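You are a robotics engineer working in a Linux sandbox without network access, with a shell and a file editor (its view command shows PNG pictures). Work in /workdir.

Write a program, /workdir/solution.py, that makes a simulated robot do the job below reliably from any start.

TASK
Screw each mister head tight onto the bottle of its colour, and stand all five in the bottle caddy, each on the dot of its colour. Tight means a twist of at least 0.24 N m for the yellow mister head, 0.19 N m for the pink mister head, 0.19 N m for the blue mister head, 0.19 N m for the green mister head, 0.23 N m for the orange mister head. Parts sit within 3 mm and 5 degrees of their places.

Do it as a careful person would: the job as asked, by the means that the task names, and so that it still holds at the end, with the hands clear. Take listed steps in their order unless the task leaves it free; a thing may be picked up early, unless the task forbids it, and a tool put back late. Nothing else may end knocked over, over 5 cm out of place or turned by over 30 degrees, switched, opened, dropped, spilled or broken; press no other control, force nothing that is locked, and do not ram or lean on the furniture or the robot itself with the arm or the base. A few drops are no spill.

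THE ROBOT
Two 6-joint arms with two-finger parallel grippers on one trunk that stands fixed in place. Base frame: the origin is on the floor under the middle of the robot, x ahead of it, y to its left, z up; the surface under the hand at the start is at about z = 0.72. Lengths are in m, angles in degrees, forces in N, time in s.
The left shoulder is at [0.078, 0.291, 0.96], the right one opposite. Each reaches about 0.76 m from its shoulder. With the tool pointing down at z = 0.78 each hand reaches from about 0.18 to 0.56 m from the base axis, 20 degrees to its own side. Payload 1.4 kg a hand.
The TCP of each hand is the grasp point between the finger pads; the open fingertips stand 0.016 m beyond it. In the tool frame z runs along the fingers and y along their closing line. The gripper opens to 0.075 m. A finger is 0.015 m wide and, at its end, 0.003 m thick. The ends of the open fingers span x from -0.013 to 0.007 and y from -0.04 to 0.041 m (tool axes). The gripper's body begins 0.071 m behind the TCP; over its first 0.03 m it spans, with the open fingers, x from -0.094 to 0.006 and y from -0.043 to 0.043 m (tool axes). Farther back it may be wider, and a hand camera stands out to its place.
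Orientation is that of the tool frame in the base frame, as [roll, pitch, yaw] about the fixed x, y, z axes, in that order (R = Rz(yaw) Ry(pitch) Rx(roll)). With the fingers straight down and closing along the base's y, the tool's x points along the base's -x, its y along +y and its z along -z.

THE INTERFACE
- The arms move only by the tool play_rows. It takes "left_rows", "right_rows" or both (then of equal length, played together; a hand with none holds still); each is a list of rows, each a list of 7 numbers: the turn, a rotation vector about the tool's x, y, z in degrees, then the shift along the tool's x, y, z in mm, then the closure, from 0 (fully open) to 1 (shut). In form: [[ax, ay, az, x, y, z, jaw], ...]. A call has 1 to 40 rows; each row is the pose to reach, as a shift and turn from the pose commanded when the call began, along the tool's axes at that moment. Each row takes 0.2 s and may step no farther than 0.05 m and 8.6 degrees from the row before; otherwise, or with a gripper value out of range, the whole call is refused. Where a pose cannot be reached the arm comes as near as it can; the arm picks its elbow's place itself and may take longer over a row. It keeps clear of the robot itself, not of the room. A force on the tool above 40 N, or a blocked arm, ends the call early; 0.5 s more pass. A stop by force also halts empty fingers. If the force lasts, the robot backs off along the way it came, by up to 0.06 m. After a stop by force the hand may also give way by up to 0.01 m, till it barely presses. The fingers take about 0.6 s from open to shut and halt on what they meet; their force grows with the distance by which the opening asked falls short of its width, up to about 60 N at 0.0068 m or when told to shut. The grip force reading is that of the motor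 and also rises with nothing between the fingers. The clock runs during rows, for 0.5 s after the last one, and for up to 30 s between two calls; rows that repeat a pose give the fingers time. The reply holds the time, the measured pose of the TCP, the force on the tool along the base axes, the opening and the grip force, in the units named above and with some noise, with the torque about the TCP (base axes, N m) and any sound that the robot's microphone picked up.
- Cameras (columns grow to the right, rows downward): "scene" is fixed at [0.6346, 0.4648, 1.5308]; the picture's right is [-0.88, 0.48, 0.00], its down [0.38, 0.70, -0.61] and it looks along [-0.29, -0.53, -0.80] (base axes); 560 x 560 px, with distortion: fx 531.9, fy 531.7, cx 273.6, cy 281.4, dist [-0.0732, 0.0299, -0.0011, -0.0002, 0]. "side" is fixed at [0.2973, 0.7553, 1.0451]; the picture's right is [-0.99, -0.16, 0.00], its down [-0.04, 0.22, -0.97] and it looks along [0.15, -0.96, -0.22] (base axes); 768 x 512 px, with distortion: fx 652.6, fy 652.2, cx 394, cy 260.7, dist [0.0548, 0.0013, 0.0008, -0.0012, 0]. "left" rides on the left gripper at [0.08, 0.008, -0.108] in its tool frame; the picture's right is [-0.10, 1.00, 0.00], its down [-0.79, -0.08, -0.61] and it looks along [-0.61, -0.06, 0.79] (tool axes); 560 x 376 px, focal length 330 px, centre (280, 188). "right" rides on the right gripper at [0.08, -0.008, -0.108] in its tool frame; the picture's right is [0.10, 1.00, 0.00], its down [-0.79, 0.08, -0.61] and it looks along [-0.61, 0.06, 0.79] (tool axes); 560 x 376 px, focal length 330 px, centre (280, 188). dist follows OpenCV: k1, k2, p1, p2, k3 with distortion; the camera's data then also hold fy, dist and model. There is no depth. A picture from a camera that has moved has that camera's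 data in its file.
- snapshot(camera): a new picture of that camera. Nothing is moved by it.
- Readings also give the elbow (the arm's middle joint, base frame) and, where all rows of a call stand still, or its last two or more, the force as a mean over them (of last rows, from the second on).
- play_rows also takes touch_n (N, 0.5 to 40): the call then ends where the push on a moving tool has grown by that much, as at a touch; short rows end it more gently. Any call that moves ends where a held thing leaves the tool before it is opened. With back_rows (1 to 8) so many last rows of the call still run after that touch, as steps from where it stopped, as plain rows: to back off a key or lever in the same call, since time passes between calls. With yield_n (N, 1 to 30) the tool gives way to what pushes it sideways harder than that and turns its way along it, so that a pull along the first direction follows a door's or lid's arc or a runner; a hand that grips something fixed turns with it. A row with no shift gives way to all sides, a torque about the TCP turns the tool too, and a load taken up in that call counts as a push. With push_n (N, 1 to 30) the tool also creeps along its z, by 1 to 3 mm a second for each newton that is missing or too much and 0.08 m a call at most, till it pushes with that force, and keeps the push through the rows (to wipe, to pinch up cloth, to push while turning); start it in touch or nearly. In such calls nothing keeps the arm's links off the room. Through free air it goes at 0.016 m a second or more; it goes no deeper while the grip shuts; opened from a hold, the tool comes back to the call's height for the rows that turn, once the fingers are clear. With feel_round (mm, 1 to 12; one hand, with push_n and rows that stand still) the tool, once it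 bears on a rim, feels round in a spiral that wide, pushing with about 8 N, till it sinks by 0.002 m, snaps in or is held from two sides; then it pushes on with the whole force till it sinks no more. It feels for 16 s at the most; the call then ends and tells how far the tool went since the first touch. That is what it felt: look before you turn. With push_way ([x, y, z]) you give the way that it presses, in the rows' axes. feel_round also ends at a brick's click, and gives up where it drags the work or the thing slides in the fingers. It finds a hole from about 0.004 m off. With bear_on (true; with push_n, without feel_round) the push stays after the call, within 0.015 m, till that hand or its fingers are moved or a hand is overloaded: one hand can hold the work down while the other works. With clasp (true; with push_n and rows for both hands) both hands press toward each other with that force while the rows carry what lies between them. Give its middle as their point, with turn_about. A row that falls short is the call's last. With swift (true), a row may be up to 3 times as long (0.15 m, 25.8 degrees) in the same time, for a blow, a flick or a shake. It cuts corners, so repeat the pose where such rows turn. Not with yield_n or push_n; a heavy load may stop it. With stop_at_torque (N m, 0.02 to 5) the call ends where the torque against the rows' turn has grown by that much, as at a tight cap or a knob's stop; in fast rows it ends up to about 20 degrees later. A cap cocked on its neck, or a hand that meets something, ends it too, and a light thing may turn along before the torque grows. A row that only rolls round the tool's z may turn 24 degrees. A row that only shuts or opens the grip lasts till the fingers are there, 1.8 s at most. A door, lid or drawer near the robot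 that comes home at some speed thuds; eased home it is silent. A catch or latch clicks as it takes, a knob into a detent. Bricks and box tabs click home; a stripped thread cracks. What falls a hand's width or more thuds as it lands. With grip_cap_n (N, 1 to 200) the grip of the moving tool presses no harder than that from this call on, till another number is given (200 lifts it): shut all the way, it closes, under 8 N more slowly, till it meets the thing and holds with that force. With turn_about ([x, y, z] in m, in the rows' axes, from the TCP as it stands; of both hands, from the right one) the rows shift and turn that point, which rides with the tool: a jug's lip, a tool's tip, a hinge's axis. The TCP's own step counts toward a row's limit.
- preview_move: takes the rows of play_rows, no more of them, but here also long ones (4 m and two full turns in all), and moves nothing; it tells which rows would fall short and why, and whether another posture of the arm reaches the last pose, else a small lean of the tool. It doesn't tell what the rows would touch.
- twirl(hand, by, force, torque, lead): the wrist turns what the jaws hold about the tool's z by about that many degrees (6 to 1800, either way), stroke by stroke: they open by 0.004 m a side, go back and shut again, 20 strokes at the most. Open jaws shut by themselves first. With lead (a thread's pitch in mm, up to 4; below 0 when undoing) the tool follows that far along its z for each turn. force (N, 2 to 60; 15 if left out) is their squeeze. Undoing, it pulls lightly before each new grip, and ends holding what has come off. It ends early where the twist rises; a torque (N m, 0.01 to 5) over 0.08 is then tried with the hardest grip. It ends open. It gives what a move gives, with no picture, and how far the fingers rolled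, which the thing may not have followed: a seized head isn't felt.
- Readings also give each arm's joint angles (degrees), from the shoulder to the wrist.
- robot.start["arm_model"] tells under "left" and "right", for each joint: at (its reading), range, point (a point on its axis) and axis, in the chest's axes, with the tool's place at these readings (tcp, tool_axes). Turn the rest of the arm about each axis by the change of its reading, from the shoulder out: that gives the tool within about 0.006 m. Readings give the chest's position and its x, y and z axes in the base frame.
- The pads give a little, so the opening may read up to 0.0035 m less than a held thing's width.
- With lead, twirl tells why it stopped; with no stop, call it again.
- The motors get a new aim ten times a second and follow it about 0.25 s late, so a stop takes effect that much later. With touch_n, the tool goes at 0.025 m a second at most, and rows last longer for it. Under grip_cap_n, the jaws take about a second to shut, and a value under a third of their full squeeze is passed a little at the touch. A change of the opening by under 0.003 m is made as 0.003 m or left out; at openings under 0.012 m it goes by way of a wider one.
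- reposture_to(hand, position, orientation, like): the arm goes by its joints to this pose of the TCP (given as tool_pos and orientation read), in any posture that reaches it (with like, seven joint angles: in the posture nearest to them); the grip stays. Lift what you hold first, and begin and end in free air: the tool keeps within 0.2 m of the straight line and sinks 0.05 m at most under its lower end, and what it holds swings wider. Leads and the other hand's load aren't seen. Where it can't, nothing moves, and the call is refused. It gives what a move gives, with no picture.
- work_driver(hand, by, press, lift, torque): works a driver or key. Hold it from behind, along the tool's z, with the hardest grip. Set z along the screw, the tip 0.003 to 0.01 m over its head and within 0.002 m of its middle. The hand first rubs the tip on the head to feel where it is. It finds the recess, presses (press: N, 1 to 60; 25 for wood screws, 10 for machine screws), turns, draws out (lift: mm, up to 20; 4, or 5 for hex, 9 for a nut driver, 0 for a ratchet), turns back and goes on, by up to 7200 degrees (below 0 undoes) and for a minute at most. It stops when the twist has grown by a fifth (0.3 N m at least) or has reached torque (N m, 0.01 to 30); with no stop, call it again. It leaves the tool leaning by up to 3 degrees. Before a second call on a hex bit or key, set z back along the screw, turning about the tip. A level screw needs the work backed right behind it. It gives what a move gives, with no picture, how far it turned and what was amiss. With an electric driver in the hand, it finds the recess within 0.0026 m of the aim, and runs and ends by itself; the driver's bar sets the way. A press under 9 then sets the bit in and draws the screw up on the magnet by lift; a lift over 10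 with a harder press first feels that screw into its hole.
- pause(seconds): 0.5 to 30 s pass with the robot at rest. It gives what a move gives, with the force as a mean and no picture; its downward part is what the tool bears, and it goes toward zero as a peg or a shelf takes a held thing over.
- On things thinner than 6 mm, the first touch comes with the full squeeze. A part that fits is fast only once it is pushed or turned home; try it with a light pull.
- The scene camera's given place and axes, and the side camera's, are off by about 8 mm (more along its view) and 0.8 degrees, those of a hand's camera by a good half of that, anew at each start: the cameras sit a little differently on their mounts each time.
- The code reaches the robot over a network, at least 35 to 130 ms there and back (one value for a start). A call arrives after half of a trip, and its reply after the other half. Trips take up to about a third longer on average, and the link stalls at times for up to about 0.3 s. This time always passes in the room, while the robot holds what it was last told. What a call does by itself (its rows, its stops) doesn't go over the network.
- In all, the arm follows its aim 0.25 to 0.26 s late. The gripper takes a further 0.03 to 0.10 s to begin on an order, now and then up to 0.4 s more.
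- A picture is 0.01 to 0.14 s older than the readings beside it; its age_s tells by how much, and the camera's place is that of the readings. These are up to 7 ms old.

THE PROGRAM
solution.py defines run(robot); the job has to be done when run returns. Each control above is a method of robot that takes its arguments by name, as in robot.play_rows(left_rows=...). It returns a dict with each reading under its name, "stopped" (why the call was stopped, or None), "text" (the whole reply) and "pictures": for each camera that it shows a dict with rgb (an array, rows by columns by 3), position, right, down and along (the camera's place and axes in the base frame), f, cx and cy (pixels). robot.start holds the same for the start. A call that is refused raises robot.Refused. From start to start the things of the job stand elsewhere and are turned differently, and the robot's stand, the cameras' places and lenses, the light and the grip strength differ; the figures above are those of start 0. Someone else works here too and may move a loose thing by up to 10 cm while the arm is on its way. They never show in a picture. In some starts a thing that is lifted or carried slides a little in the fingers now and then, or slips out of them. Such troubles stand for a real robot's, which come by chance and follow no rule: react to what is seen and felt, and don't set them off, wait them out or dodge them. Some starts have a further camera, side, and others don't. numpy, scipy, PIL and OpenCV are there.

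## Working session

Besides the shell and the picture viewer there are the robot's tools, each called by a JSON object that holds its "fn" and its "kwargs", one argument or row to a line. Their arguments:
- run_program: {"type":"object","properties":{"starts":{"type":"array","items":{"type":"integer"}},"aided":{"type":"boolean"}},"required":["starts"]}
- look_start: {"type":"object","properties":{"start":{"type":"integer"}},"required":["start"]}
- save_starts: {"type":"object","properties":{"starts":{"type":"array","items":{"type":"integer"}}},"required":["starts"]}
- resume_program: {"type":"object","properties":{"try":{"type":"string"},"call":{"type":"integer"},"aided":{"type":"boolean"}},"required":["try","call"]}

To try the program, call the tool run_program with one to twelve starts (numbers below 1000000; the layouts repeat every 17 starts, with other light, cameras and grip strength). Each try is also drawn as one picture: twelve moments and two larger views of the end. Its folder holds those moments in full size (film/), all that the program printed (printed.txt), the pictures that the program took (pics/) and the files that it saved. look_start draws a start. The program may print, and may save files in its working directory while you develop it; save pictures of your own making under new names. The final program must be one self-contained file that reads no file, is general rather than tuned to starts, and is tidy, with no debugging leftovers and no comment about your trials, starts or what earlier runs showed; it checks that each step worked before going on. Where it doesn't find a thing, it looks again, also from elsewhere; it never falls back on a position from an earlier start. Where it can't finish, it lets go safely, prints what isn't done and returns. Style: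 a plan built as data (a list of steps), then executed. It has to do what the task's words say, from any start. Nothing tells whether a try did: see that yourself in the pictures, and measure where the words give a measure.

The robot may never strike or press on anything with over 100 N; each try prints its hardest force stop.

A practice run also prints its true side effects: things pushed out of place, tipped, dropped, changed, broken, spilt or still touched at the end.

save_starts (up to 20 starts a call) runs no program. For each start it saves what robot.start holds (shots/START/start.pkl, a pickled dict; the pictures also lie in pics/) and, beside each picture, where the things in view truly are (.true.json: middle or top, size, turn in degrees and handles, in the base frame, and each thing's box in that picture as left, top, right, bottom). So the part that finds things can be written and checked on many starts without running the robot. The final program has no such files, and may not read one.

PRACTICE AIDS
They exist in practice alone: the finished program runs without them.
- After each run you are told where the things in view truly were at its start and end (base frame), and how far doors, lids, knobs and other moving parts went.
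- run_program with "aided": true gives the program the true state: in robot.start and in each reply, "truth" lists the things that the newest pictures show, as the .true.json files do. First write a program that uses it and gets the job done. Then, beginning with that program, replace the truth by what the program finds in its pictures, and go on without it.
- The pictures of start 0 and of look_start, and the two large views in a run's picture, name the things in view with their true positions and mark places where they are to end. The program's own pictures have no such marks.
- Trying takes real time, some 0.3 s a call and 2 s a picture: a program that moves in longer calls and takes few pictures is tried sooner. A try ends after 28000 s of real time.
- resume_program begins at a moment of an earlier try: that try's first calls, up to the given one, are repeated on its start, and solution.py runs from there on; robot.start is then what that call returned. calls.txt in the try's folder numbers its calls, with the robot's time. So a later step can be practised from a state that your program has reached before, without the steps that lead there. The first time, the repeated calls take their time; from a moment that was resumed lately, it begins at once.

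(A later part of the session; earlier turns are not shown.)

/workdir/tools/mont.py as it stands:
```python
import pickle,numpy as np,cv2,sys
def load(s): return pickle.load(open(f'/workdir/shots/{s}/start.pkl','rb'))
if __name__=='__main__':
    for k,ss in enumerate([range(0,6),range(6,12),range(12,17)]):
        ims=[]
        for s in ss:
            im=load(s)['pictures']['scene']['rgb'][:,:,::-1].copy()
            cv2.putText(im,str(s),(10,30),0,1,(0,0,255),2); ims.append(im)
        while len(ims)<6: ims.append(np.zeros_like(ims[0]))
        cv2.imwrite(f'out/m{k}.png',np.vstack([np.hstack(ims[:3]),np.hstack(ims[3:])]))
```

View /workdir/out/m1.png

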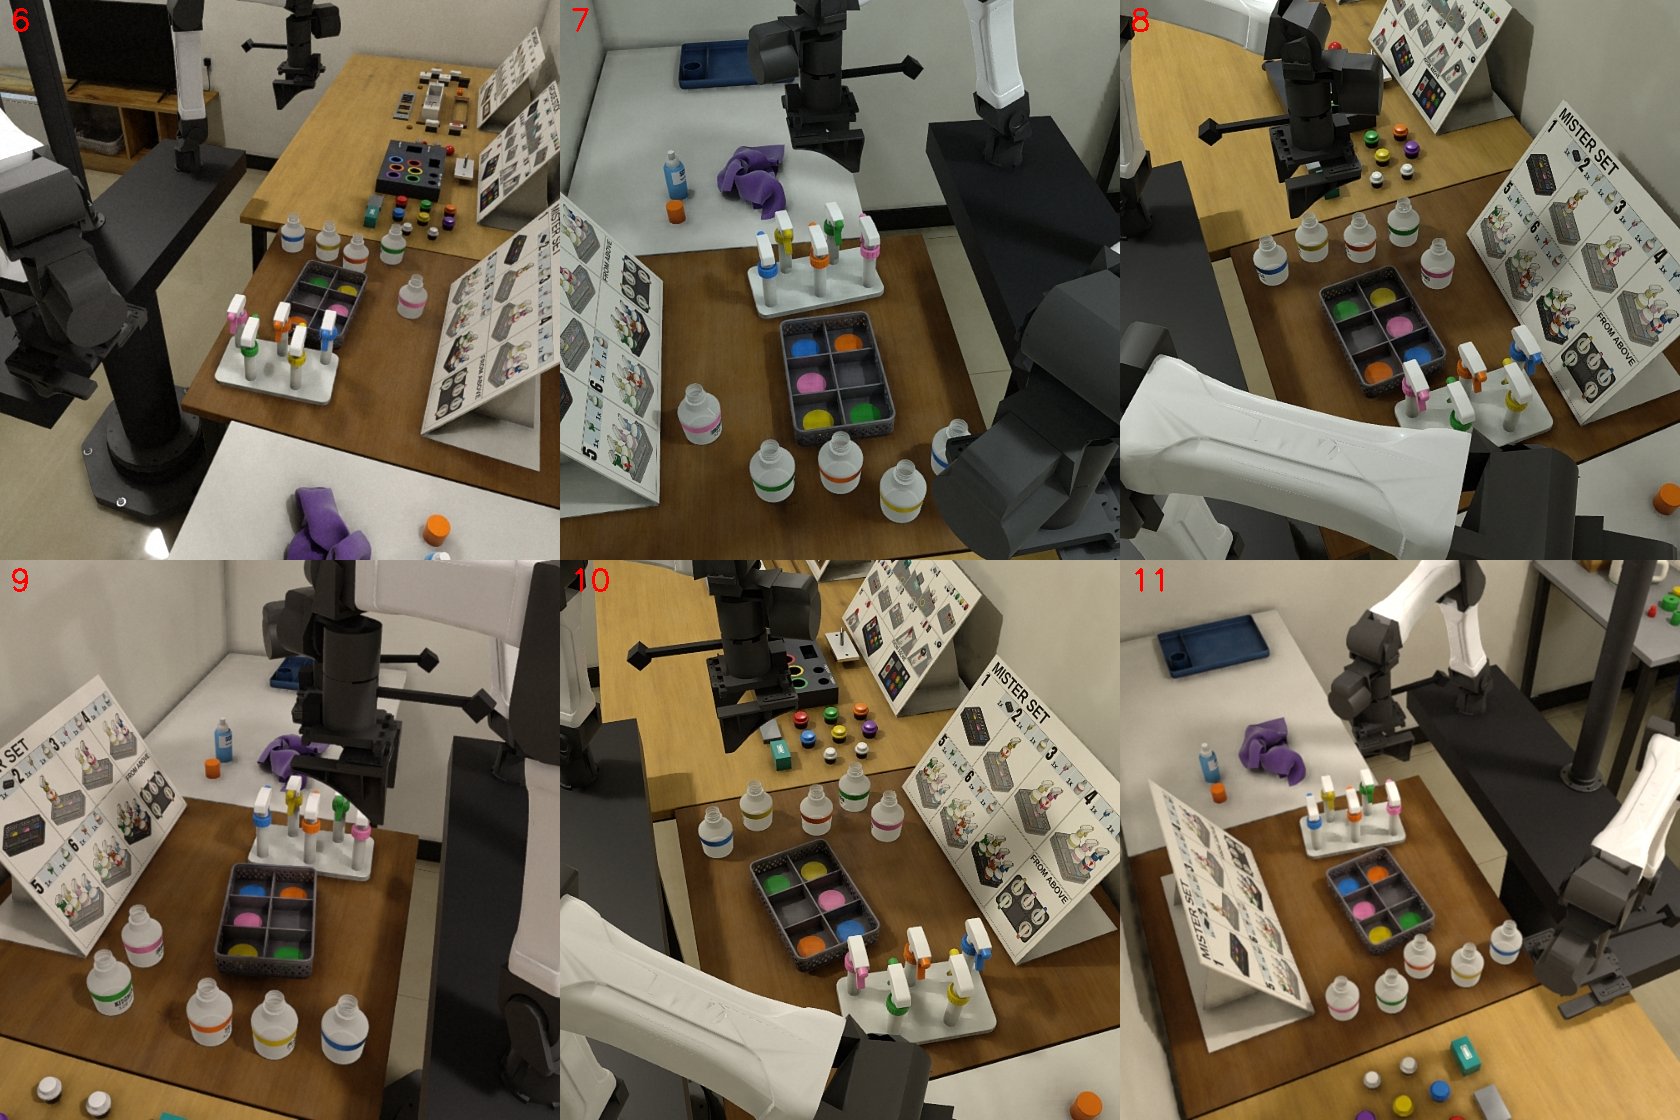

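View /workdir/out/m2.png

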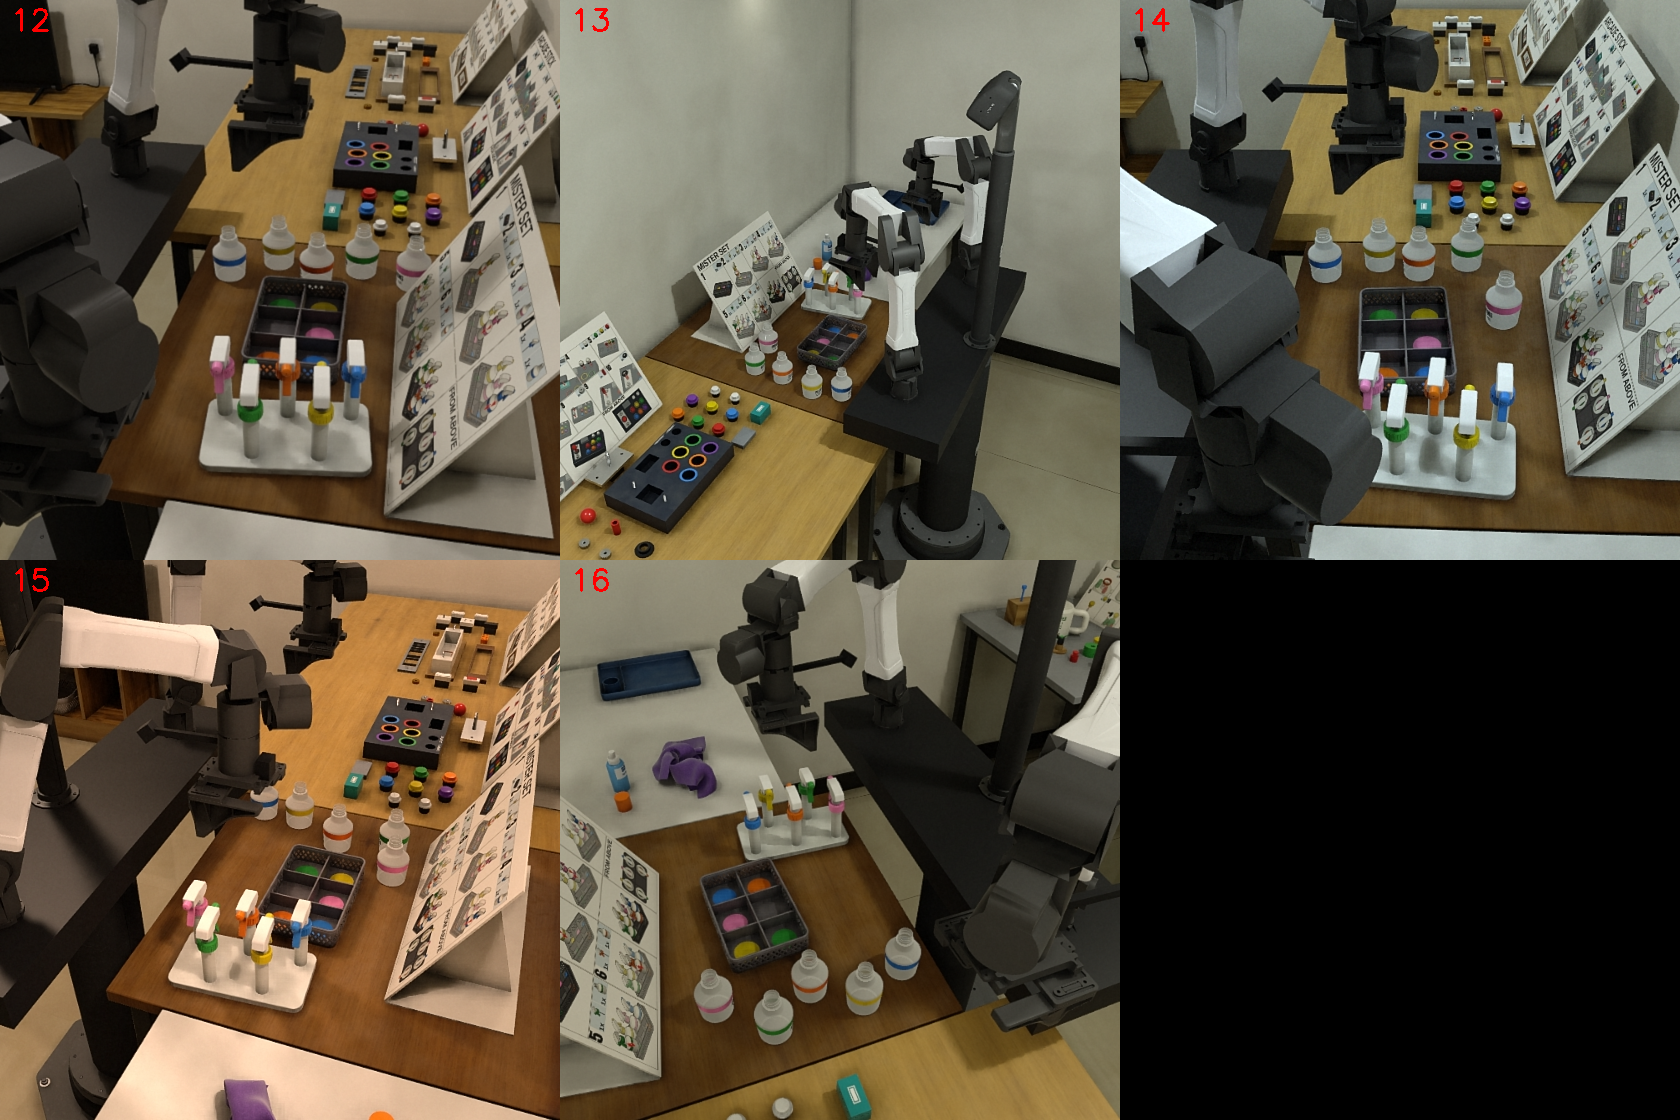

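```bash
cd /workdir; python3 - <<'E'
import sys; sys.path.insert(0,'tools')
from mont import *
import json
ims=[]
for s,c in [(7,'side'),(9,'side'),(11,'side'),(0,'side')]:
    ims.append(load(s)['pictures'][c]['rgb'][:,:,::-1])
print([i.shape for i in ims])
cv2.imwrite('out/a.png',np.vstack([np.hstack(ims[:2]),np.hstack(ims[2:])]))
ims=[]
for s,c in [(4,'right'),(7,'right'),(9,'right'),(15,'right'),(2,'left'),(9,'left')]:
    ims.append(load(s)['pictures'][c]['rgb'][:,:,::-1])
cv2.imwrite('out/b.png',np.vstack([np.hstack(ims[:3]),np.hstack(ims[3:])]))
E
```

```text
[(512, 768, 3), (512, 768, 3), (512, 768, 3), (512, 768, 3)]
```

View /workdir/out/a.png

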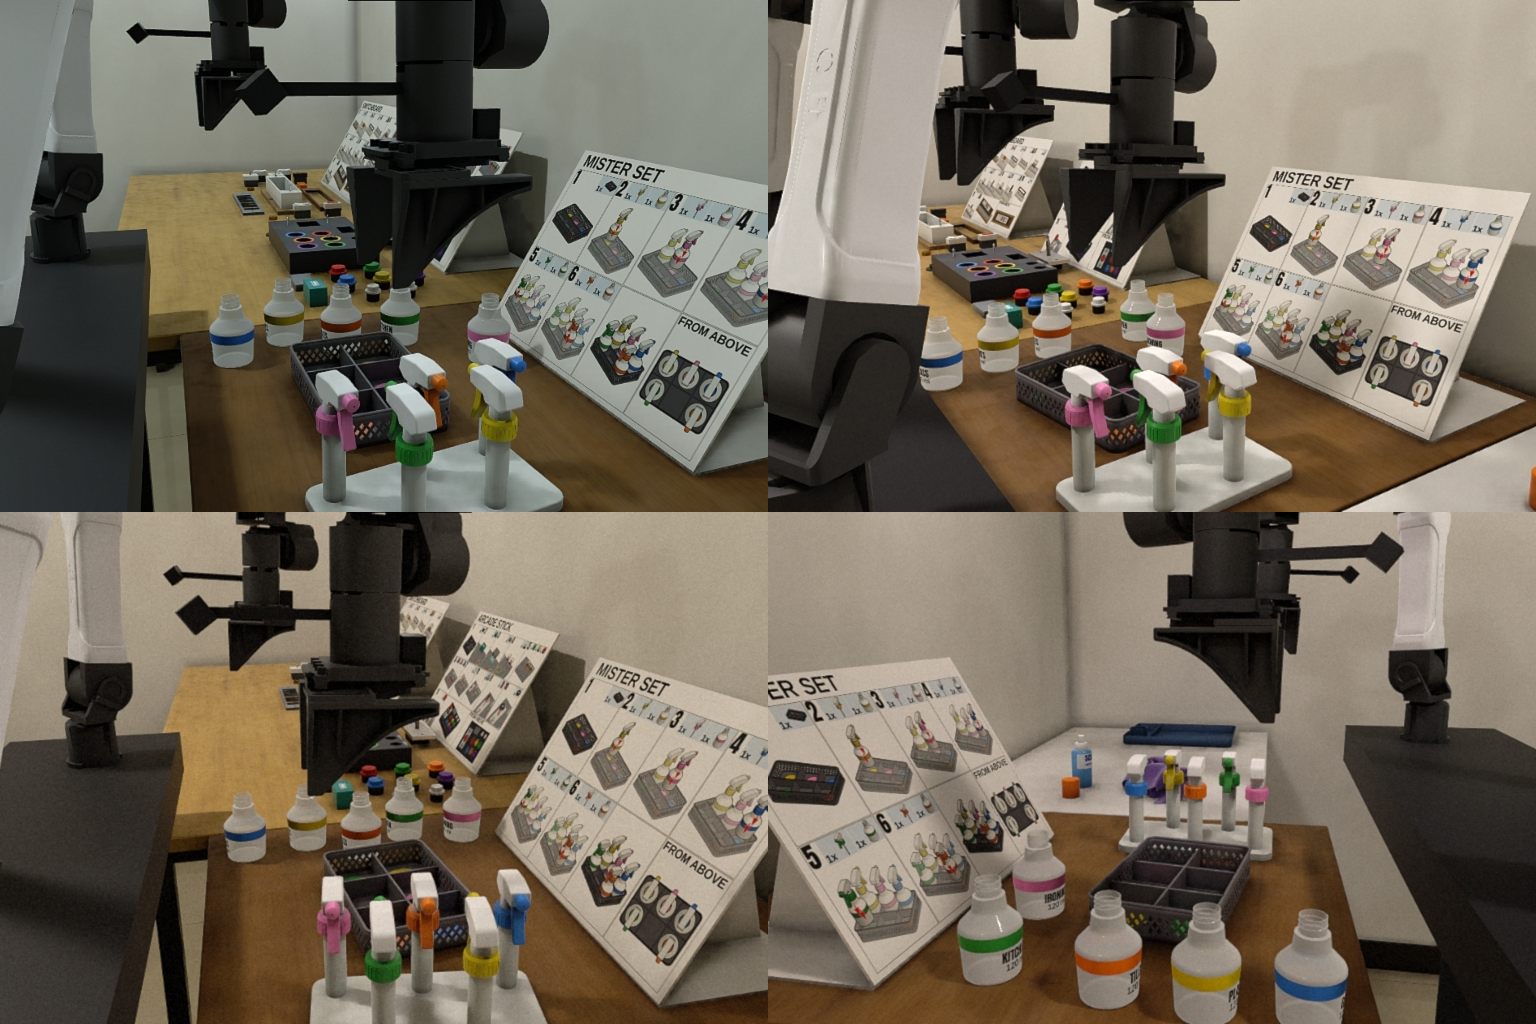

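View /workdir/out/b.png

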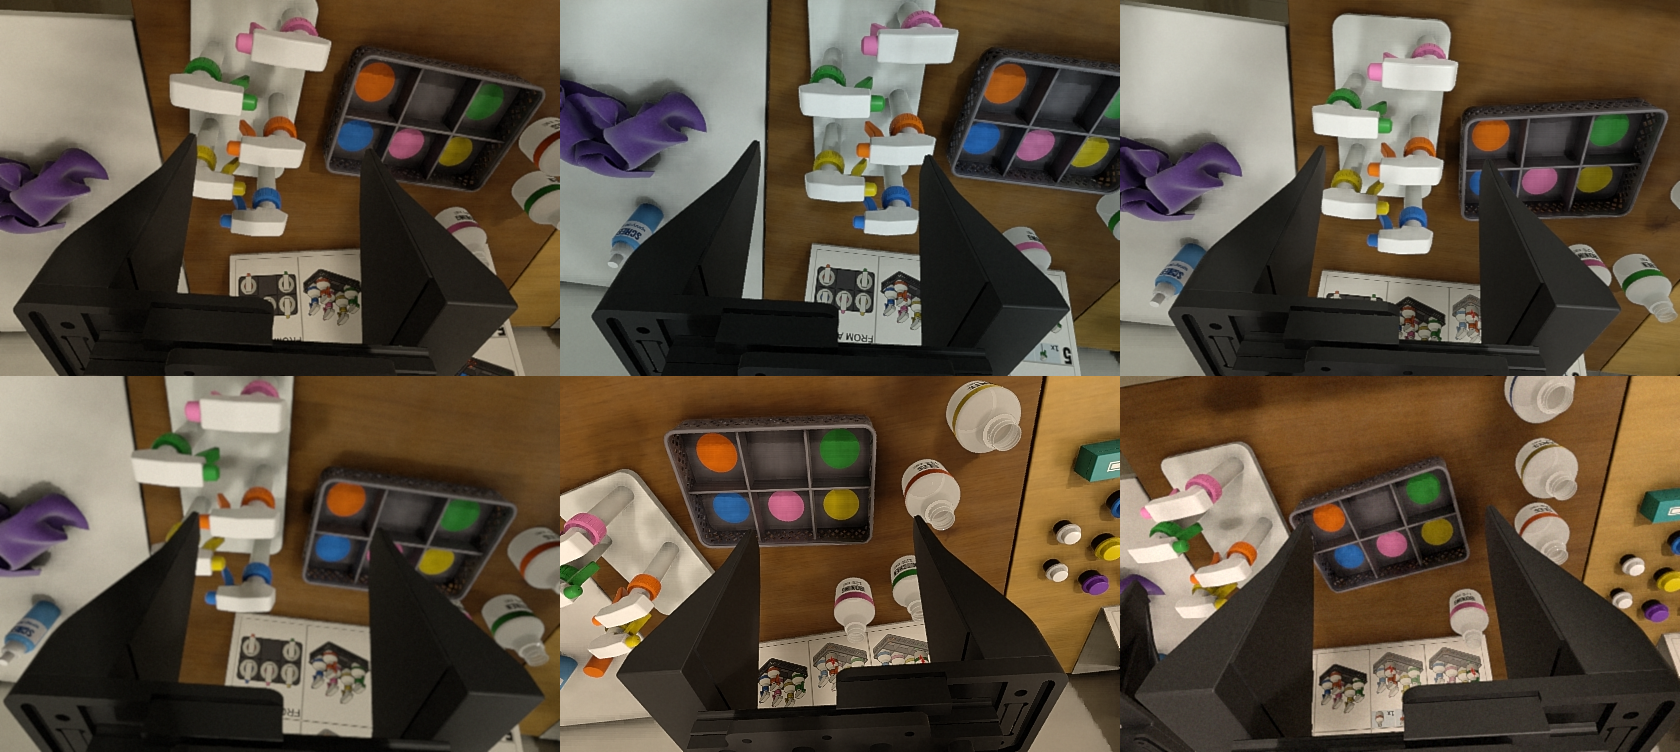

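```bash
cd /workdir; cat > solution.py <<'E'
import numpy as np, os, time
def show(r):
    print({k:v for k,v in r.items() if k not in('pictures','text','truth','arm_model')}); print(r['text']); print(list(r.get('pictures',{})), 'truth' in r); print('---')
def run(robot):
    print(os.getcwd(), [a for a in dir(robot) if not a.startswith('_')])
    print(robot.start['truth'][:3] if isinstance(robot.start['truth'],list) else robot.start['truth'])
    r=robot.play_rows(right_rows=[[0,0,0,-8*i,30*i,0,0] for i in range(1,11)]); show(r)
    r=robot.snapshot(camera='right'); show(r); print(r['truth'])
    r=robot.preview_move(right_rows=[[0,0,0,-500,0,0,0]]); show(r)
    r=robot.pause(seconds=1); show(r)
    r=robot.play_rows(right_rows=[[0,0,0,0,0,0,1]]); show(r)
E
```

```text
(no output)
```

{"fn": "run_program", "kwargs": {
  "starts": [0],
  "aided": true
}}

```text
start 0: the program ran to its end; ended at 6 s after 5 calls; force stops 0; side effects: none; picture: runs/002_start0/film.png
truly, at the start (base frame, m): bottle caddy middle [0.396, 0.046, 0.74], turned -99.0 degrees; yellow mister bottle middle [0.342, 0.258, 0.766], turned -99.0 degrees; pink mister bottle middle [0.544, 0.097, 0.766], turned -114.0 degrees; blue mister bottle middle [0.257, 0.256, 0.766], turned -94.0 degrees; green mister bottle middle [0.544, 0.228, 0.766], turned -100.0 degrees; orange mister bottle middle [0.428, 0.247, 0.766], turned -102.0 degrees; yellow mister head middle [0.435, -0.18, 0.794], turned -90.0 degrees; pink mister head middle [0.31, -0.132, 0.794], turned 90.0 degrees; blue mister head middle [0.478, -0.133, 0.794], turned 90.0 degrees; green mister head middle [0.351, -0.179, 0.794], turned -90.0 degrees; orange mister head middle [0.394, -0.133, 0.794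], turned 90.0 degrees; screen cloth middle [0.501, -0.467, 0.741], its own corners [[0.494, -0.351, 0.721], [0.483, -0.453, 0.721], [0.431, -0.604, 0.721], [0.548, -0.413, 0.747]], 26% lying open; battery pack middle [0.418, 0.407, 0.736], turned -90.0 degrees; white arcade button middle [0.513, 0.385, 0.734], turned -90.0 degrees; drip stand middle [0.394, -0.156, 0.768], turned -90.0 degrees; blue arcade button middle [0.483, 0.445, 0.734], turned -90.0 degrees
truly, at the end (base frame, m): bottle caddy middle [0.396, 0.046, 0.74], turned -99.0 degrees; yellow mister bottle middle [0.342, 0.258, 0.766], turned -99.0 degrees; pink mister bottle middle [0.544, 0.097, 0.766], turned -114.0 degrees; blue mister bottle middle [0.257, 0.256, 0.766], turned -94.0 degrees; green mister bottle middle [0.544, 0.228, 0.766], turned -100.0 degrees; orange mister bottle middle [0.428, 0.247, 0.766], turned -102.0 degrees; yellow mister head middle [0.435, -0.18, 0.794], turned -90.0 degrees; pink mister head middle [0.31, -0.132, 0.794], turned 90.0 degrees; blue mister head middle [0.478, -0.133, 0.794], turned 90.0 degrees; green mister head middle [0.351, -0.179, 0.794], turned -90.0 degrees; orange mister head middle [0.394, -0.133, 0.794], turned 90.0 degrees; drip stand middle [0.394, -0.156, 0.768], turned -90.0 degrees; battery pack middle [0.418, 0.407, 0.736], turned -90.0 degrees; white arcade button middle [0.513, 0.385, 0.734], turned -90.0 degrees; blue arcade button middle [0.483, 0.445, 0.734], turned -90.0 degrees; screen cloth middle [0.501, -0.467, 0.741], its own corners [[0.494, -0.351, 0.721], [0.483, -0.453, 0.721], [0.431, -0.604, 0.721], [0.548, -0.413, 0.747]], 26% lying open
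_force: [-0.2, 0.3, -0.6]
left_mean force: [0.05, 0.05, -0.12]
left_moment: [-0.01, 0.0, -0.01]
left_gripper_width: 0.0749
left_grip_force: 0.0
left_joint angles: [27.2, 9.1, 0.0, 96.7, 74.0, 89.6, 26.9]
left_elbow: [0.115, 0.2719, 1.221]
right_tool_pos: [0.3417, -0.164, 0.9948]
right_orientation: [-179.9, 0.1, 180.0]
right_contact_force: [-1.4, -0.6, -0.4]
right_mean force: [-1.39, -0.37, -0.79]
right_moment: [-0.02, 0.01, 0.02]
right_gripper_width: 0.0749
right_grip_force: 0.0
right_joint angles: [22.7, 18.1, 0.0, 80.2, 81.7, 90.1, 22.7]
right_elbow: [0.1541, -0.261, 1.211]
chest position: [-0.0001, -0.0001, 0.9601]
chest axes: [[1.0, 0.0, 0.0], [0.0, 1.0, 0.0], [0.0, 0.0, 1.0]]
[] True
---
{'stopped': None, 't': 5.6, 'left_tool_pos': [0.2953, 0.1554, 0.9716], 'left_orientation': [-179.6, 0.0, 179.7], 'left_contact_force': [-0.6, 0.6, 0.2], 'left_mean force': [0.11, -0.14, 0.02], 'left_moment': [0.0, -0.02, -0.01], 'left_gripper_width': 0.0749, 'left_grip_force': 0.1, 'left_joint angles': [27.2, 9.1, 0.0, 96.7, 74.0, 89.6, 26.9], 'left_elbow': [0.115, 0.2719, 1.221], 'right_tool_pos': [0.3421, -0.1649, 0.9951], 'right_orientation': [-179.5, -0.1, 179.8], 'right_contact_force': [-0.9, -0.9, -1.0], 'right_mean force': [-1.11, -0.62, -0.57], 'right_moment': [0.0, -0.03, 0.0], 'right_gripper_width': 0.0, 'right_grip_force': 45.7, 'right_joint angles': [22.7, 18.3, 0.0, 79.9, 82.1, 90.4, 22.9], 'right_elbow': [0.1549, -0.2599, 1.2111], "right joints allow a turn about the tool's z of": [90.0, -150.0], 'chest position': [-0.0001, -0.0001, 0.9601], 'chest axes': [[1.0, 0.0, 0.0], [0.0, 1.0, 0.0], [0.0, 0.0, 1.0]]}
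t: 5.6
left_tool_pos: [0.2953, 0.1554, 0.9716]
left_orientation: [-179.6, 0.0, 179.7]
left_contact_force: [-0.6, 0.6, 0.2]
left_mean force: [0.11, -0.14, 0.02]
left_moment: [0.0, -0.02, -0.01]
left_gripper_width: 0.0749
left_grip_force: 0.1
left_joint angles: [27.2, 9.1, 0.0, 96.7, 74.0, 89.6, 26.9]
left_elbow: [0.115, 0.2719, 1.221]
right_tool_pos: [0.3421, -0.1649, 0.9951]
right_orientation: [-179.5, -0.1, 179.8]
right_contact_force: [-0.9, -0.9, -1.0]
right_mean force: [-1.11, -0.62, -0.57]
right_moment: [0.0, -0.03, 0.0]
right_gripper_width: 0.0
right_grip_force: 45.7
right_joint angles: [22.7, 18.3, 0.0, 79.9, 82.1, 90.4, 22.9]
right_elbow: [0.1549, -0.2599, 1.2111]
right joints allow a turn about the tool's z of: [90.0, -150.0]
chest position: [-0.0001, -0.0001, 0.9601]
chest axes: [[1.0, 0.0, 0.0], [0.0, 1.0, 0.0], [0.0, 0.0, 1.0]]
[] True
---
```

```bash
cd /workdir; ls -R runs/002_start0 | head -40; cut -c1-700 runs/002_start0/printed.txt | grep -v '^left_\|^right_\|^chest' | head -50; cat runs/002_start0/calls.txt
```

```text
runs/002_start0:
calls.txt
film
film.png
pics
printed.txt
solution.py

runs/002_start0/film:
00_0s.png
01_0s.png
02_0s.png
03_6s.png
04_6s.png
05_6s.png
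06_6s.png
07_6s.png
08_6s.png
09_6s.png
10_6s.png
11_6s.png

runs/002_start0/pics:
000_left.json
000_left.png
000_right.json
000_right.png
000_scene.json
000_scene.png
000_side.json
000_side.png
002_right.json
002_right.png
/workdir/runs/002_start0 ['Refused', 'start']
[{'name': 'bottle caddy', 'centre': [0.396, 0.046, 0.74], 'size': [0.208, 0.14, 0.04], 'yaw': -99.0, 'tilt': 0, 'foot_top_z': [0.72, 0.76]}, {'name': 'yellow mister bottle', 'centre': [0.342, 0.258, 0.766], 'size': [0.058, 0.058, 0.092], 'yaw': -99.0, 'tilt': 0, 'foot_top_z': [0.72, 0.812]}, {'name': 'pink mister bottle', 'centre': [0.544, 0.097, 0.766], 'size': [0.058, 0.058, 0.092], 'yaw': -114.0, 'tilt': 0, 'foot_top_z': [0.72, 0.812]}]
{'stopped': None, 't': 2.6, 'left_tool_pos': [0.2953, 0.1554, 0.9716], 'left_orientation': [-179.6, 0.0, 179.7], 'left_contact_force': [-0.2, -0.1, 0.4], 'left_moment': [-0.05, 0.01, 0.0], 'left_gripper_width': 0.0749, 'left_grip_force': 0.1, 'left_joint angles': [27.2, 9.1, 0.0, 96.7, 74.0, 89.6, 26.9], 'left_elbow': [0.115, 0.2719, 1.221], 'right_tool_pos': [0.3413, -0.1641, 0.9949], 'right_orientation': [-179.9, 0.0, 180.0], 'right_contact_force': [-1.5, -0.8, -0.2], 'right_moment': [-0.01, -0.01, 0.02], 'right_gripper_width': 0.0749, 'right_grip_force': 0.1, 'right_joint angles': [22.7, 18.1, 0.0, 80.2, 81.8, 90.1, 22.8], 'right_elbow': [0.1541, -0.261, 1.211], "right joints allow a turn
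t: 2.6
right joints allow a turn about the tool's z of: [90.0, -150.0]
[] True
---
{'stopped': None, 'taken': ''}
taken
['right'] True
---
[{'name': 'bottle caddy', 'centre': [0.396, 0.046, 0.74], 'size': [0.208, 0.14, 0.04], 'yaw': -99.0, 'tilt': 0, 'foot_top_z': [0.72, 0.76]}, {'name': 'yellow mister bottle', 'centre': [0.342, 0.258, 0.766], 'size': [0.058, 0.058, 0.092], 'yaw': -99.0, 'tilt': 0, 'foot_top_z': [0.72, 0.812]}, {'name': 'pink mister bottle', 'centre': [0.544, 0.097, 0.766], 'size': [0.058, 0.058, 0.092], 'yaw': -114.0, 'tilt': 0, 'foot_top_z': [0.72, 0.812]}, {'name': 'blue mister bottle', 'centre': [0.257, 0.256, 0.766], 'size': [0.058, 0.058, 0.092], 'yaw': -94.0, 'tilt': 0, 'foot_top_z': [0.72, 0.812]}, {'name': 'green mister bottle', 'centre': [0.544, 0.228, 0.766], 'size': [0.058, 0.058, 0.092], 'yaw': -10
{'stopped': None, 'right hand would fall short': 'row 1 (row 1: joint 4 at its end (1 is at the shoulder); short by 0.441 m and 0.0 degrees; no clear posture reaches the last pose from here)'}
right hand would fall short: row 1 (row 1: joint 4 at its end (1 is at the shoulder); short by 0.441 m and 0.0 degrees; no clear posture reaches the last pose from here)
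[] True
---
{'stopped': None, 't': 4.4, 'left_tool_pos': [0.2953, 0.1554, 0.9716], 'left_orientation': [-179.6, 0.0, 179.7], 'left_contact_force': [-0.2, 0.3, -0.6], 'left_mean force': [0.05, 0.05, -0.12], 'left_moment': [-0.01, 0.0, -0.01], 'left_gripper_width': 0.0749, 'left_grip_force': 0.0, 'left_joint angles': [27.2, 9.1, 0.0, 96.7, 74.0, 89.6, 26.9], 'left_elbow': [0.115, 0.2719, 1.221], 'right_tool_pos': [0.3417, -0.164, 0.9948], 'right_orientation': [-179.9, 0.1, 180.0], 'right_contact_force': [-1.4, -0.6, -0.4], 'right_mean force': [-1.39, -0.37, -0.79], 'right_moment': [-0.02, 0.01, 0.02], 'right_gripper_width': 0.0749, 'right_grip_force': 0.0, 'right_joint angles': [22.7, 18.1, 0.0, 80.2, 81.
t: 4.4
[] True
---
{'stopped': None, 't': 5.6, 'left_tool_pos': [0.2953, 0.1554, 0.9716], 'left_orientation': [-179.6, 0.0, 179.7], 'left_contact_force': [-0.6, 0.6, 0.2], 'left_mean force': [0.11, -0.14, 0.02], 'left_moment': [0.0, -0.02, -0.01], 'left_gripper_width': 0.0749, 'left_grip_force': 0.1, 'left_joint angles': [27.2, 9.1, 0.0, 96.7, 74.0, 89.6, 26.9], 'left_elbow': [0.115, 0.2719, 1.221], 'right_tool_pos': [0.3421, -0.1649, 0.9951], 'right_orientation': [-179.5, -0.1, 179.8], 'right_contact_force': [-0.9, -0.9, -1.0], 'right_mean force': [-1.11, -0.62, -0.57], 'right_moment': [0.0, -0.03, 0.0], 'right_gripper_width': 0.0, 'right_grip_force': 45.7, 'right_joint angles': [22.7, 18.3, 0.0, 79.9, 82.1, 
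t: 5.6
right joints allow a turn about the tool's z of: [90.0, -150.0]
[] True
---
1 2.6 s play_rows
2 2.7 s snapshot
3 2.8 s preview_move
4 4.4 s pause
5 5.6 s play_rows
```

```bash
cd /workdir; cat > tools/kin0.py <<'E'
import numpy as np,pickle
from scipy.spatial.transform import Rotation as Rot
np.set_printoptions(precision=4,suppress=True,linewidth=150)
def zero(m):
    idx=[0,1,3,4,5,6]
    P=np.array(m['point'])[idx];A=np.array(m['axis'])[idx];A/=np.linalg.norm(A,axis=1)[:,None];at=np.array(m['at'])[idx]
    tgt=np.array([0,0,90,90,90,0.])
    R=np.eye(3);t=np.zeros(3);Ps=[];As=[]
    for p,a,d in zip(P,A,tgt-at):
        Ps.append(R@p+t);As.append(R@a)
        r=Rot.from_rotvec(a*np.radians(d)).as_matrix()
        t=t+R@(p-r@p);R=R@r
    return np.array(Ps),np.array(As),R@np.array(m['tcp'])+t,R@np.array(m['tool_axes']).T
for s in (0,4):
  d=pickle.load(open(f'/workdir/shots/{s}/start.pkl','rb'))
  for h in('left','right'):
    print(h,*zero(d['arm_model'][h]),sep='\n')
E
python3 tools/kin0.py | head -40
```

```text
left
[[ 0.06    0.3    -0.0409]
 [ 0.08    0.3     0.    ]
 [ 0.08    0.2999  0.264 ]
 [ 0.325   0.3     0.324 ]
 [ 0.3645  0.3     0.25  ]
 [ 0.325   0.3     0.2147]]
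[[ 0.      0.     -1.    ]
 [ 0.0001  1.      0.    ]
 [ 0.0001  1.      0.    ]
 [ 0.0001  1.     -0.    ]
 [ 1.     -0.0001  0.    ]
 [-0.     -0.      1.    ]]
[0.281  0.3    0.0837]
[[-1. -0.  0.]
 [-0.  1.  0.]
 [ 0.  0. -1.]]
right
[[ 0.06   -0.3    -0.0409]
 [ 0.08   -0.3    -0.    ]
 [ 0.08   -0.3     0.264 ]
 [ 0.325  -0.3     0.324 ]
 [ 0.3645 -0.3     0.25  ]
 [ 0.325  -0.3     0.2147]]
[[ 0.      0.      1.    ]
 [ 0.      1.      0.    ]
 [ 0.      1.      0.    ]
 [ 0.      1.      0.    ]
 [-1.      0.     -0.    ]
 [-0.0001 -0.     -1.    ]]
[ 0.281  -0.3     0.0837]
[[-1.     -0.     -0.0001]
 [-0.      1.     -0.    ]
 [ 0.     -0.     -1.    ]]
left
[[ 0.06    0.3    -0.0409]
 [ 0.08    0.3     0.    ]
 [ 0.08    0.3     0.264 ]
 [ 0.3249  0.3     0.324 ]
 [ 0.3644  0.3     0.25  ]
```

```bash
cd /workdir; cat > tools/lib.py <<'E'
import numpy as np, pickle, math
from scipy.spatial.transform import Rotation as Rot
np.set_printoptions(precision=4,suppress=True,linewidth=170)
def rv(v): return Rot.from_rotvec(np.radians(v)).as_matrix()
def Rx(a): return rv([a,0,0])
def Ry(a): return rv([0,a,0])
def Rz(a): return rv([0,0,a])
def logR(R): return np.degrees(Rot.from_matrix(R).as_rotvec())
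DOWN=np.diag([-1.,1,-1])
LO=np.array([-148,-88,2,-88,2,-118.]);HI=np.array([173,118,175,88,178,118.])
def sgn(h): return 1 if h=='left' else -1
def fk(h,q,links=False):
    s=-sgn(h)
    R=Rz(s*q[0]);p=np.array([.06,-s*.3,.96])+R@[.02,0,0];L=[p]
    R=R@Ry(q[1]);p=p+R@[0,0,.264];L.append(p)
    R=R@Ry(q[2]-90);p=p+R@[.245,0,.06];L.append(p)
    R=R@Ry(q[3]-90);p=p+R@[0,0,-.074];L.append(p)
    R=R@Rx(-s*(q[4]-90))@Rz(-s*q[5])@DOWN;p=p+R@[.044,0,.1663]
    return (p,R,L) if links else (p,R)
def ik(h,p,R):
    s=-sgn(h)
    W=p-R@[.044,0,.1663]-[.06,-s*.3,.96]
    a=math.degrees(math.atan2(W[1],W[0]));M=Rz(-a)@R@DOWN
    ph,b,c=Rot.from_matrix(M).as_euler('YXZ',degrees=True)
    r=math.hypot(W[0],W[1])-.02+.074*math.sin(math.radians(ph));z=W[2]+.074*math.cos(math.radians(ph))
    d=math.hypot(r,z);l1=.264;l2=math.hypot(.245,.06)
    if d>l1+l2-1e-4 or d<.05: return None
    e=math.degrees(math.acos((d*d-l1*l1-l2*l2)/(2*l1*l2)))
    q2=math.degrees(math.atan2(r,z)-math.acos((d*d+l1*l1-l2*l2)/(2*l1*d)))
    q3=e+math.degrees(math.atan2(.06,.245))
    return np.array([s*a,q2,q3,ph-q2-q3+180,90-s*b,-s*c])
def margin(h,p,R):
    q=ik(h,p,R)
    if q is None: return -99
    lo=LO.copy();lo[2]=25
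    return min((q-lo).min(),(HI-q).min())
def look(yaw=0,pitch=0,roll=0):
    return Rz(yaw)@Ry(-pitch)@Rx(roll)@DOWN
class Bot:
    def __init__(s,robot):
        s.robot=robot;s.r=robot.start;s.log=[];s.n=0;s.truth=robot.start.get('truth');s.jaw={h:1-s.r[h+'_gripper_width']/.075 for h in('left','right')}
        s.jaw={h:(0 if v<.02 else v) for h,v in s.jaw.items()}
    def call(s,name,**k):
        r=getattr(s.robot,name)(**k);s.n+=1
        if 't' in r: s.r=r
        s.truth=r.get('truth')
        s.log.append(dict(n=s.n,name=name,args=k,reply=r,last=s.r if name=='snapshot' else None))
        return r
    def save(s):
        pickle.dump(s.log,open('log.pkl','wb'))
    def pose(s,h): return np.array(s.r[h+'_tool_pos']),Rot.from_euler('xyz',s.r[h+'_orientation'],degrees=True).as_matrix()
    def q(s,h): return np.array(s.r[h+'_joint angles'])[[0,1,3,4,5,6]]
    def rows(s,h,p,R,jaw=None,step=.03,turn=7,hold=0,n=None):
        p0,R0=s.pose(h);d=R0.T@(np.array(p)-p0)*1000;w=logR(R0.T@R)
        n=n or max(1,math.ceil(np.linalg.norm(d)/1000/step),math.ceil(np.linalg.norm(w)/turn))
        if jaw is not None: s.jaw[h]=jaw
        rows=[[*map(float,w*i/n),*map(float,d*i/n),float(s.jaw[h])] for i in range(1,n+1)]
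        return rows+[rows[-1]]*hold
    def go(s,h,p,R=None,jaw=None,step=.03,turn=7,hold=0,n=None,**k):
        if R is None: R=s.pose(h)[1]
        r=s.call('play_rows',**{h+'_rows':s.rows(h,p,R,jaw,step,turn,hold,n)},**k)
        if r['stopped']: print('  stopped:',r['stopped'])
        return r
    def grip(s,h,jaw,**k):
        s.jaw[h]=jaw
        return s.call('play_rows',**{h+'_rows':[[0,0,0,0,0,0,float(jaw)]]},**k)
    def snap(s,c): return s.call('snapshot',camera=c)['pictures'][c]
    def thing(s,name):
        for t in s.truth:
            if t['name']==name: return t
    def st(s,h,tag=''):
        r=s.r
        print(s.n,tag,h[0],'t',r['t'],r[h+'_tool_pos'],r[h+'_orientation'],'F',r.get(h+'_mean force',r[h+'_contact_force']),'M',r[h+'_moment'],'w',r[h+'_gripper_width'],r[h+'_grip_force'])
    def extra(s):
        return [l for l in s.r['text'].split('\n') if not l.startswith(('left_','right_','chest','t:'))]
E
python3 - <<'E'
import sys; sys.path.insert(0,'/workdir/tools')
from lib import *
for s in (0,4,9):
  d=pickle.load(open(f'/workdir/shots/{s}/start.pkl','rb'))
  for h in('left','right'):
    q=np.array(d['arm_model'][h]['at'])[[0,1,3,4,5,6]]
    p,R=fk(h,q);R1=Rot.from_euler('xyz',d[h+'_orientation'],degrees=True).as_matrix()
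    print(p-d[h+'_tool_pos'],logR(R.T@R1),ik(h,p,R)-q)
for z in(.845,.94):
  for yaw in(-90,0,90):
    print(z,yaw,[ (y,max([x for x in np.arange(.2,.7,.005) if margin('right',np.array([x,y,z]),look(yaw))>0],default=0).round(3)) for y in(-.2,-.15,-.1,0,.05,.1)])
E
```

```text
[-0.0001  0.     -0.0001] [-0.0069 -0.0159  0.0295] [ 0. -0.  0.  0.  0.  0.]
[-0.0001 -0.0001 -0.0002] [ 0.0509 -0.0333  0.0286] [ 0. -0.  0.  0.  0.  0.]
[ 0.     -0.0001  0.    ] [-0.0103  0.0087  0.0299] [ 0.  0.  0. -0.  0. -0.]
[-0.0002  0.0001 -0.0002] [-0.0304 -0.0288  0.0002] [ 0.  0.  0. -0.  0.  0.]
[ 0.     -0.0002 -0.0001] [0.0398 0.0039 0.0088] [-0.  0.  0. -0.  0.  0.]
[ 0.     -0.0001  0.    ] [ 0.0467 -0.028   0.0304] [ 0. -0.  0.  0. -0.  0.]Traceback (most recent call last):
  File "<stdin>", line 11, in <module>
AttributeError: 'int' object has no attribute 'round'
```

```bash
cd /workdir; python3 - <<'E'
import sys; sys.path.insert(0,'/workdir/tools')
from lib import *
for z in(.845,.94):
  for yaw in(-90,0,90):
    print(z,yaw,[ (y,round(float(max([x for x in np.arange(.2,.7,.005) if margin('right',np.array([x,y,z]),look(yaw))>0],default=0)),3)) for y in(-.2,-.15,-.1,0,.05,.1)])
for pitch in (0,10,20,30,45):
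  for yaw in (-90,90):
    print('pitch',pitch,yaw,[ (z,round(float(max([x for x in np.arange(.2,.7,.005) if margin('right',np.array([x,-.15,z]),look(yaw,pitch))>0],default=0)),3)) for z in(.845,.94)])
E
cat > e1.py <<'E'
def run(robot):
    b=Bot(robot)
    b.go('right',[.28,-.35,1.0],look(0))
    b.go('left',[.28,.40,1.0],look(0))
    rng=np.random.default_rng(0)
    for h in('right','left'):
        s=sgn(h)
        poses=[]
        while len(poses)<14:
            R=look(rng.uniform(-100,100) ,rng.uniform(-25,25),rng.uniform(-15,15))
            tgt=np.array([.40,.04+s*.06,.73])+rng.uniform(-.03,.03,3)*[1,1,0]
            along=R@np.array([-.61,0,.79]);cam=tgt-along*rng.uniform(.3,.42);p=cam-R@[.08,0,-.108]
            if p[2]>.92 and p[0]<.45 and p[0]>.24 and margin(h,p,R)>10: poses.append((p,R))
        poses.sort(key=lambda x:logR(x[1]@DOWN.T)[2])
        for p,R in poses:
            b.go(h,p,R,hold=1);b.st(h,str(np.round(b.pose(h)[0]-p,4))+str(np.round(logR(R.T@b.pose(h)[1]),1)))
            b.snap(h)
        b.go(h,[.28,s*.4,1.0],look(0))
    b.save()
E
cat tools/lib.py e1.py > solution.py
```

```text
0.845 -90 [(-0.2, 0.575), (-0.15, 0.565), (-0.1, 0.55), (0, 0.0), (0.05, 0.0), (0.1, 0.0)]
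0.845 0 [(-0.2, 0.52), (-0.15, 0.51), (-0.1, 0.49), (0, 0.435), (0.05, 0.395), (0.1, 0.345)]
0.845 90 [(-0.2, 0.555), (-0.15, 0.54), (-0.1, 0.515), (0, 0.445), (0.05, 0.395), (0.1, 0.325)]
0.94 -90 [(-0.2, 0.525), (-0.15, 0.515), (-0.1, 0.5), (0, 0.0), (0.05, 0.0), (0.1, 0.0)]
0.94 0 [(-0.2, 0.475), (-0.15, 0.46), (-0.1, 0.44), (0, 0.375), (0.05, 0.325), (0.1, 0.26)]
0.94 90 [(-0.2, 0.505), (-0.15, 0.485), (-0.1, 0.46), (0, 0.38), (0.05, 0.315), (0.1, 0.21)]
pitch 0 -90 [(0.845, 0.565), (0.94, 0.515)]
pitch 0 90 [(0.845, 0.54), (0.94, 0.485)]
pitch 10 -90 [(0.845, 0.555), (0.94, 0.49)]
pitch 10 90 [(0.845, 0.55), (0.94, 0.505)]
pitch 20 -90 [(0.845, 0.535), (0.94, 0.445)]
pitch 20 90 [(0.845, 0.565), (0.94, 0.525)]
pitch 30 -90 [(0.845, 0.505), (0.94, 0.0)]
pitch 30 90 [(0.845, 0.575), (0.94, 0.54)]
pitch 45 -90 [(0.845, 0.0), (0.94, 0.0)]
pitch 45 90 [(0.845, 0.585), (0.94, 0.555)]
```

{"fn": "run_program", "kwargs": {
  "starts": [0],
  "aided": true
}}

```text
start 0: the program ran to its end; ended at 58 s after 60 calls; force stops 0; side effects: none; picture: runs/003_start0/film.png
truly, at the start (base frame, m): bottle caddy middle [0.396, 0.046, 0.74], turned -99.0 degrees; yellow mister bottle middle [0.342, 0.258, 0.766], turned -99.0 degrees; pink mister bottle middle [0.544, 0.097, 0.766], turned -114.0 degrees; blue mister bottle middle [0.257, 0.256, 0.766], turned -94.0 degrees; green mister bottle middle [0.544, 0.228, 0.766], turned -100.0 degrees; orange mister bottle middle [0.428, 0.247, 0.766], turned -102.0 degrees; yellow mister head middle [0.435, -0.18, 0.794], turned -90.0 degrees; pink mister head middle [0.31, -0.132, 0.794], turned 90.0 degrees; blue mister head middle [0.478, -0.133, 0.794], turned 90.0 degrees; green mister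 head middle [0.351, -0.179, 0.794], turned -90.0 degrees; orange mister head middle [0.394, -0.133, 0.794], turned 90.0 degrees; screen cloth middle [0.501, -0.467, 0.741], its own corners [[0.494, -0.351, 0.721], [0.483, -0.453, 0.721], [0.431, -0.604, 0.721], [0.548, -0.413, 0.747]], 26% lying open; battery pack middle [0.418, 0.407, 0.736], turned -90.0 degrees; white arcade button middle [0.513, 0.385, 0.734], turned -90.0 degrees; drip stand middle [0.394, -0.156, 0.768], turned -90.0 degrees; blue arcade button middle [0.483, 0.445, 0.734], turned -90.0 degrees
truly, at the end (base frame, m): bottle caddy middle [0.396, 0.046, 0.74], turned -99.0 degrees; yellow mister bottle middle [0.342, 0.258, 0.766], turned -99.0 degrees; pink mister bottle middle [0.544, 0.097, 0.766], turned -114.0 degrees; blue mister bottle middle [0.257, 0.256, 0.766], turned -94.0 degrees; green mister bottle middle [0.544, 0.228, 0.766], turned -100.0 degrees; orange mister bottle middle [0.428, 0.247, 0.766], turned -102.0 degrees; yellow mister head middle [0.435, -0.18, 0.794], turned -90.0 degrees; pink mister head middle [0.31, -0.132, 0.794], turned 90.0 degrees; blue mister head middle [0.478, -0.133, 0.794], turned 90.0 degrees; green mister head middle [0.351, -0.179, 0.794], turned -90.0 degrees; orange mister head middle [0.394, -0.133, 0.794], turned 90.0 degrees; battery pack middle [0.418, 0.407, 0.736], turned -90.0 degrees; screen cloth middle [0.501, -0.467, 0.741], its own corners [[0.494, -0.351, 0.721], [0.483, -0.453, 0.721], [0.431, -0.604, 0.721], [0.548, -0.413, 0.747]], 26% lying open; white arcade button middle [0.513, 0.385, 0.734], turned -90.0 degrees; drip stand middle [0.394, -0.156, 0.768], turned -90.0 degrees; screen spray middle [0.653, -0.45, 0.771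], turned -90.0 degrees
] M [-0.01, -0.01, 0.05] w 0.0749 0.1
27 [ 0.001  -0.0011 -0.0014][0.  0.9 0.4] r t 25.9 [0.3737, -0.1926, 0.9388] [-175.3, -0.3, -104.2] F [1.6, 0.2, 0.4] M [0.01, 0.02, 0.0] w 0.0749 0.0
29 [ 0.0003 -0.0008  0.0006][ 0.  -0.4  0.1] r t 27.6 [0.3823, -0.1303, 0.9301] [-170.1, -7.1, -80.6] F [-1.3, -0.9, 0.5] M [0.03, 0.01, 0.01] w 0.0749 0.1
32 [-0.0034 -0.0004  0.0022][ 0.5 -0.8 -0.1] l t 35.1 [0.3675, 0.1868, 0.9467] [171.3, -17.3, 82.9] F [-1.3, -0.4, -0.3] M [0.06, -0.04, -0.02] w 0.0749 0.1
34 [0.0029 0.0006 0.0002][-0.6  0.4  0.5] l t 36.5 [0.3511, 0.204, 0.9659] [171.3, -16.4, 86.1] F [-0.8, -0.6, 0.0] M [0.03, 0.01, -0.01] w 0.0749 0.0
36 [-0.0005  0.0006  0.0008][0.3 0.2 0.2] l t 37.8 [0.3697, 0.2032, 0.9299] [171.3, -17.0, 98.2] F [-1.2, 0.2, -0.3] M [-0.01, 0.02, 0.01] w 0.0749 0.0
38 [ 0.0011 -0.002  -0.0006][-0.3 -0.2 -0.3] l t 39.5 [0.3365, 0.2695, 0.9492] [177.2, -1.0, 116.2] F [0.7, 0.6, 1.0] M [0.02, 0.04, 0.01] w 0.0749 0.0
40 [-0.002  -0.0004  0.0002][ 0.4 -0.3  0.4] l t 41.4 [0.2482, 0.1679, 0.9635] [167.2, -6.0, 133.7] F [-1.0, 1.3, -0.6] M [0.0, -0.02, -0.02] w 0.0749 0.1
42 [0.0025 0.0013 0.0001][-0.4 -0.  -0. ] l t 42.9 [0.2724, 0.1694, 0.9479] [169.9, -7.9, 147.4] F [-0.3, -0.3, 0.0] M [-0.02, 0.0, -0.02] w 0.0749 0.0
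44 [ 0.0005 -0.0006  0.0005][-0.   0.2 -0.3] l t 44.4 [0.2618, 0.1248, 0.9391] [179.5, -6.4, 159.6] F [-0.1, -0.5, -0.2] M [-0.01, -0.01, 0.0] w 0.0749 0.1
46 [-0.0006 -0.0021 -0.0027][0.7 0.2 0.4] l t 45.7 [0.2608, 0.143, 0.9551] [178.0, -4.9, 167.9] F [1.1, -0.1, -0.1] M [0.0, 0.02, -0.01] w 0.0749 0.0
48 [0.0009 0.0022 0.0006][-0.9  0.  -0.1] l t 47.0 [0.2495, 0.1435, 0.9245] [-177.5, 2.7, 173.9] F [0.8, -0.6, 1.1] M [0.03, -0.04, 0.01] w 0.0749 0.1
50 [-0.0007  0.0014  0.0009][ 0.3 -0.3  0.1] l t 48.9 [0.2694, 0.0875, 0.9246] [-170.3, 0.2, -154.8] F [0.6, -0.2, -0.2] M [0.04, 0.0, 0.0] w 0.0749 0.1
52 [ 0.0027 -0.0009  0.0005][ 0.4  0.2 -0. ] l t 50.5 [0.2882, 0.0009, 0.9649] [-179.4, -5.1, -143.7] F [-1.7, 1.0, -0.4] M [0.0, 0.03, -0.06] w 0.0749 0.1
54 [-0.0007 -0.0006 -0.0019][-0.5 -0.  -0.6] l t 51.9 [0.2498, 0.0272, 0.9759] [-169.9, -10.8, -143.7] F [1.2, -0.5, -0.5] M [0.06, 0.02, -0.01] w 0.0749 0.1
56 [-0.0016 -0.0038  0.0039][0.7 0.4 0.3] l t 53.5 [0.3431, 0.0357, 0.9402] [-179.0, -12.4, -134.8] F [-1.9, 1.1, -1.1] M [-0.01, -0.04, 0.04] w 0.0749 0.0
58 [ 0.0004  0.0024 -0.002 ][-0.8 -0.5  0.1] l t 55.0 [0.2771, 0.0519, 0.9664] [-168.3, -14.4, -131.2] F [0.8, 0.1, 0.1] M [0.05, 0.02, -0.02] w 0.0749 0.1
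```

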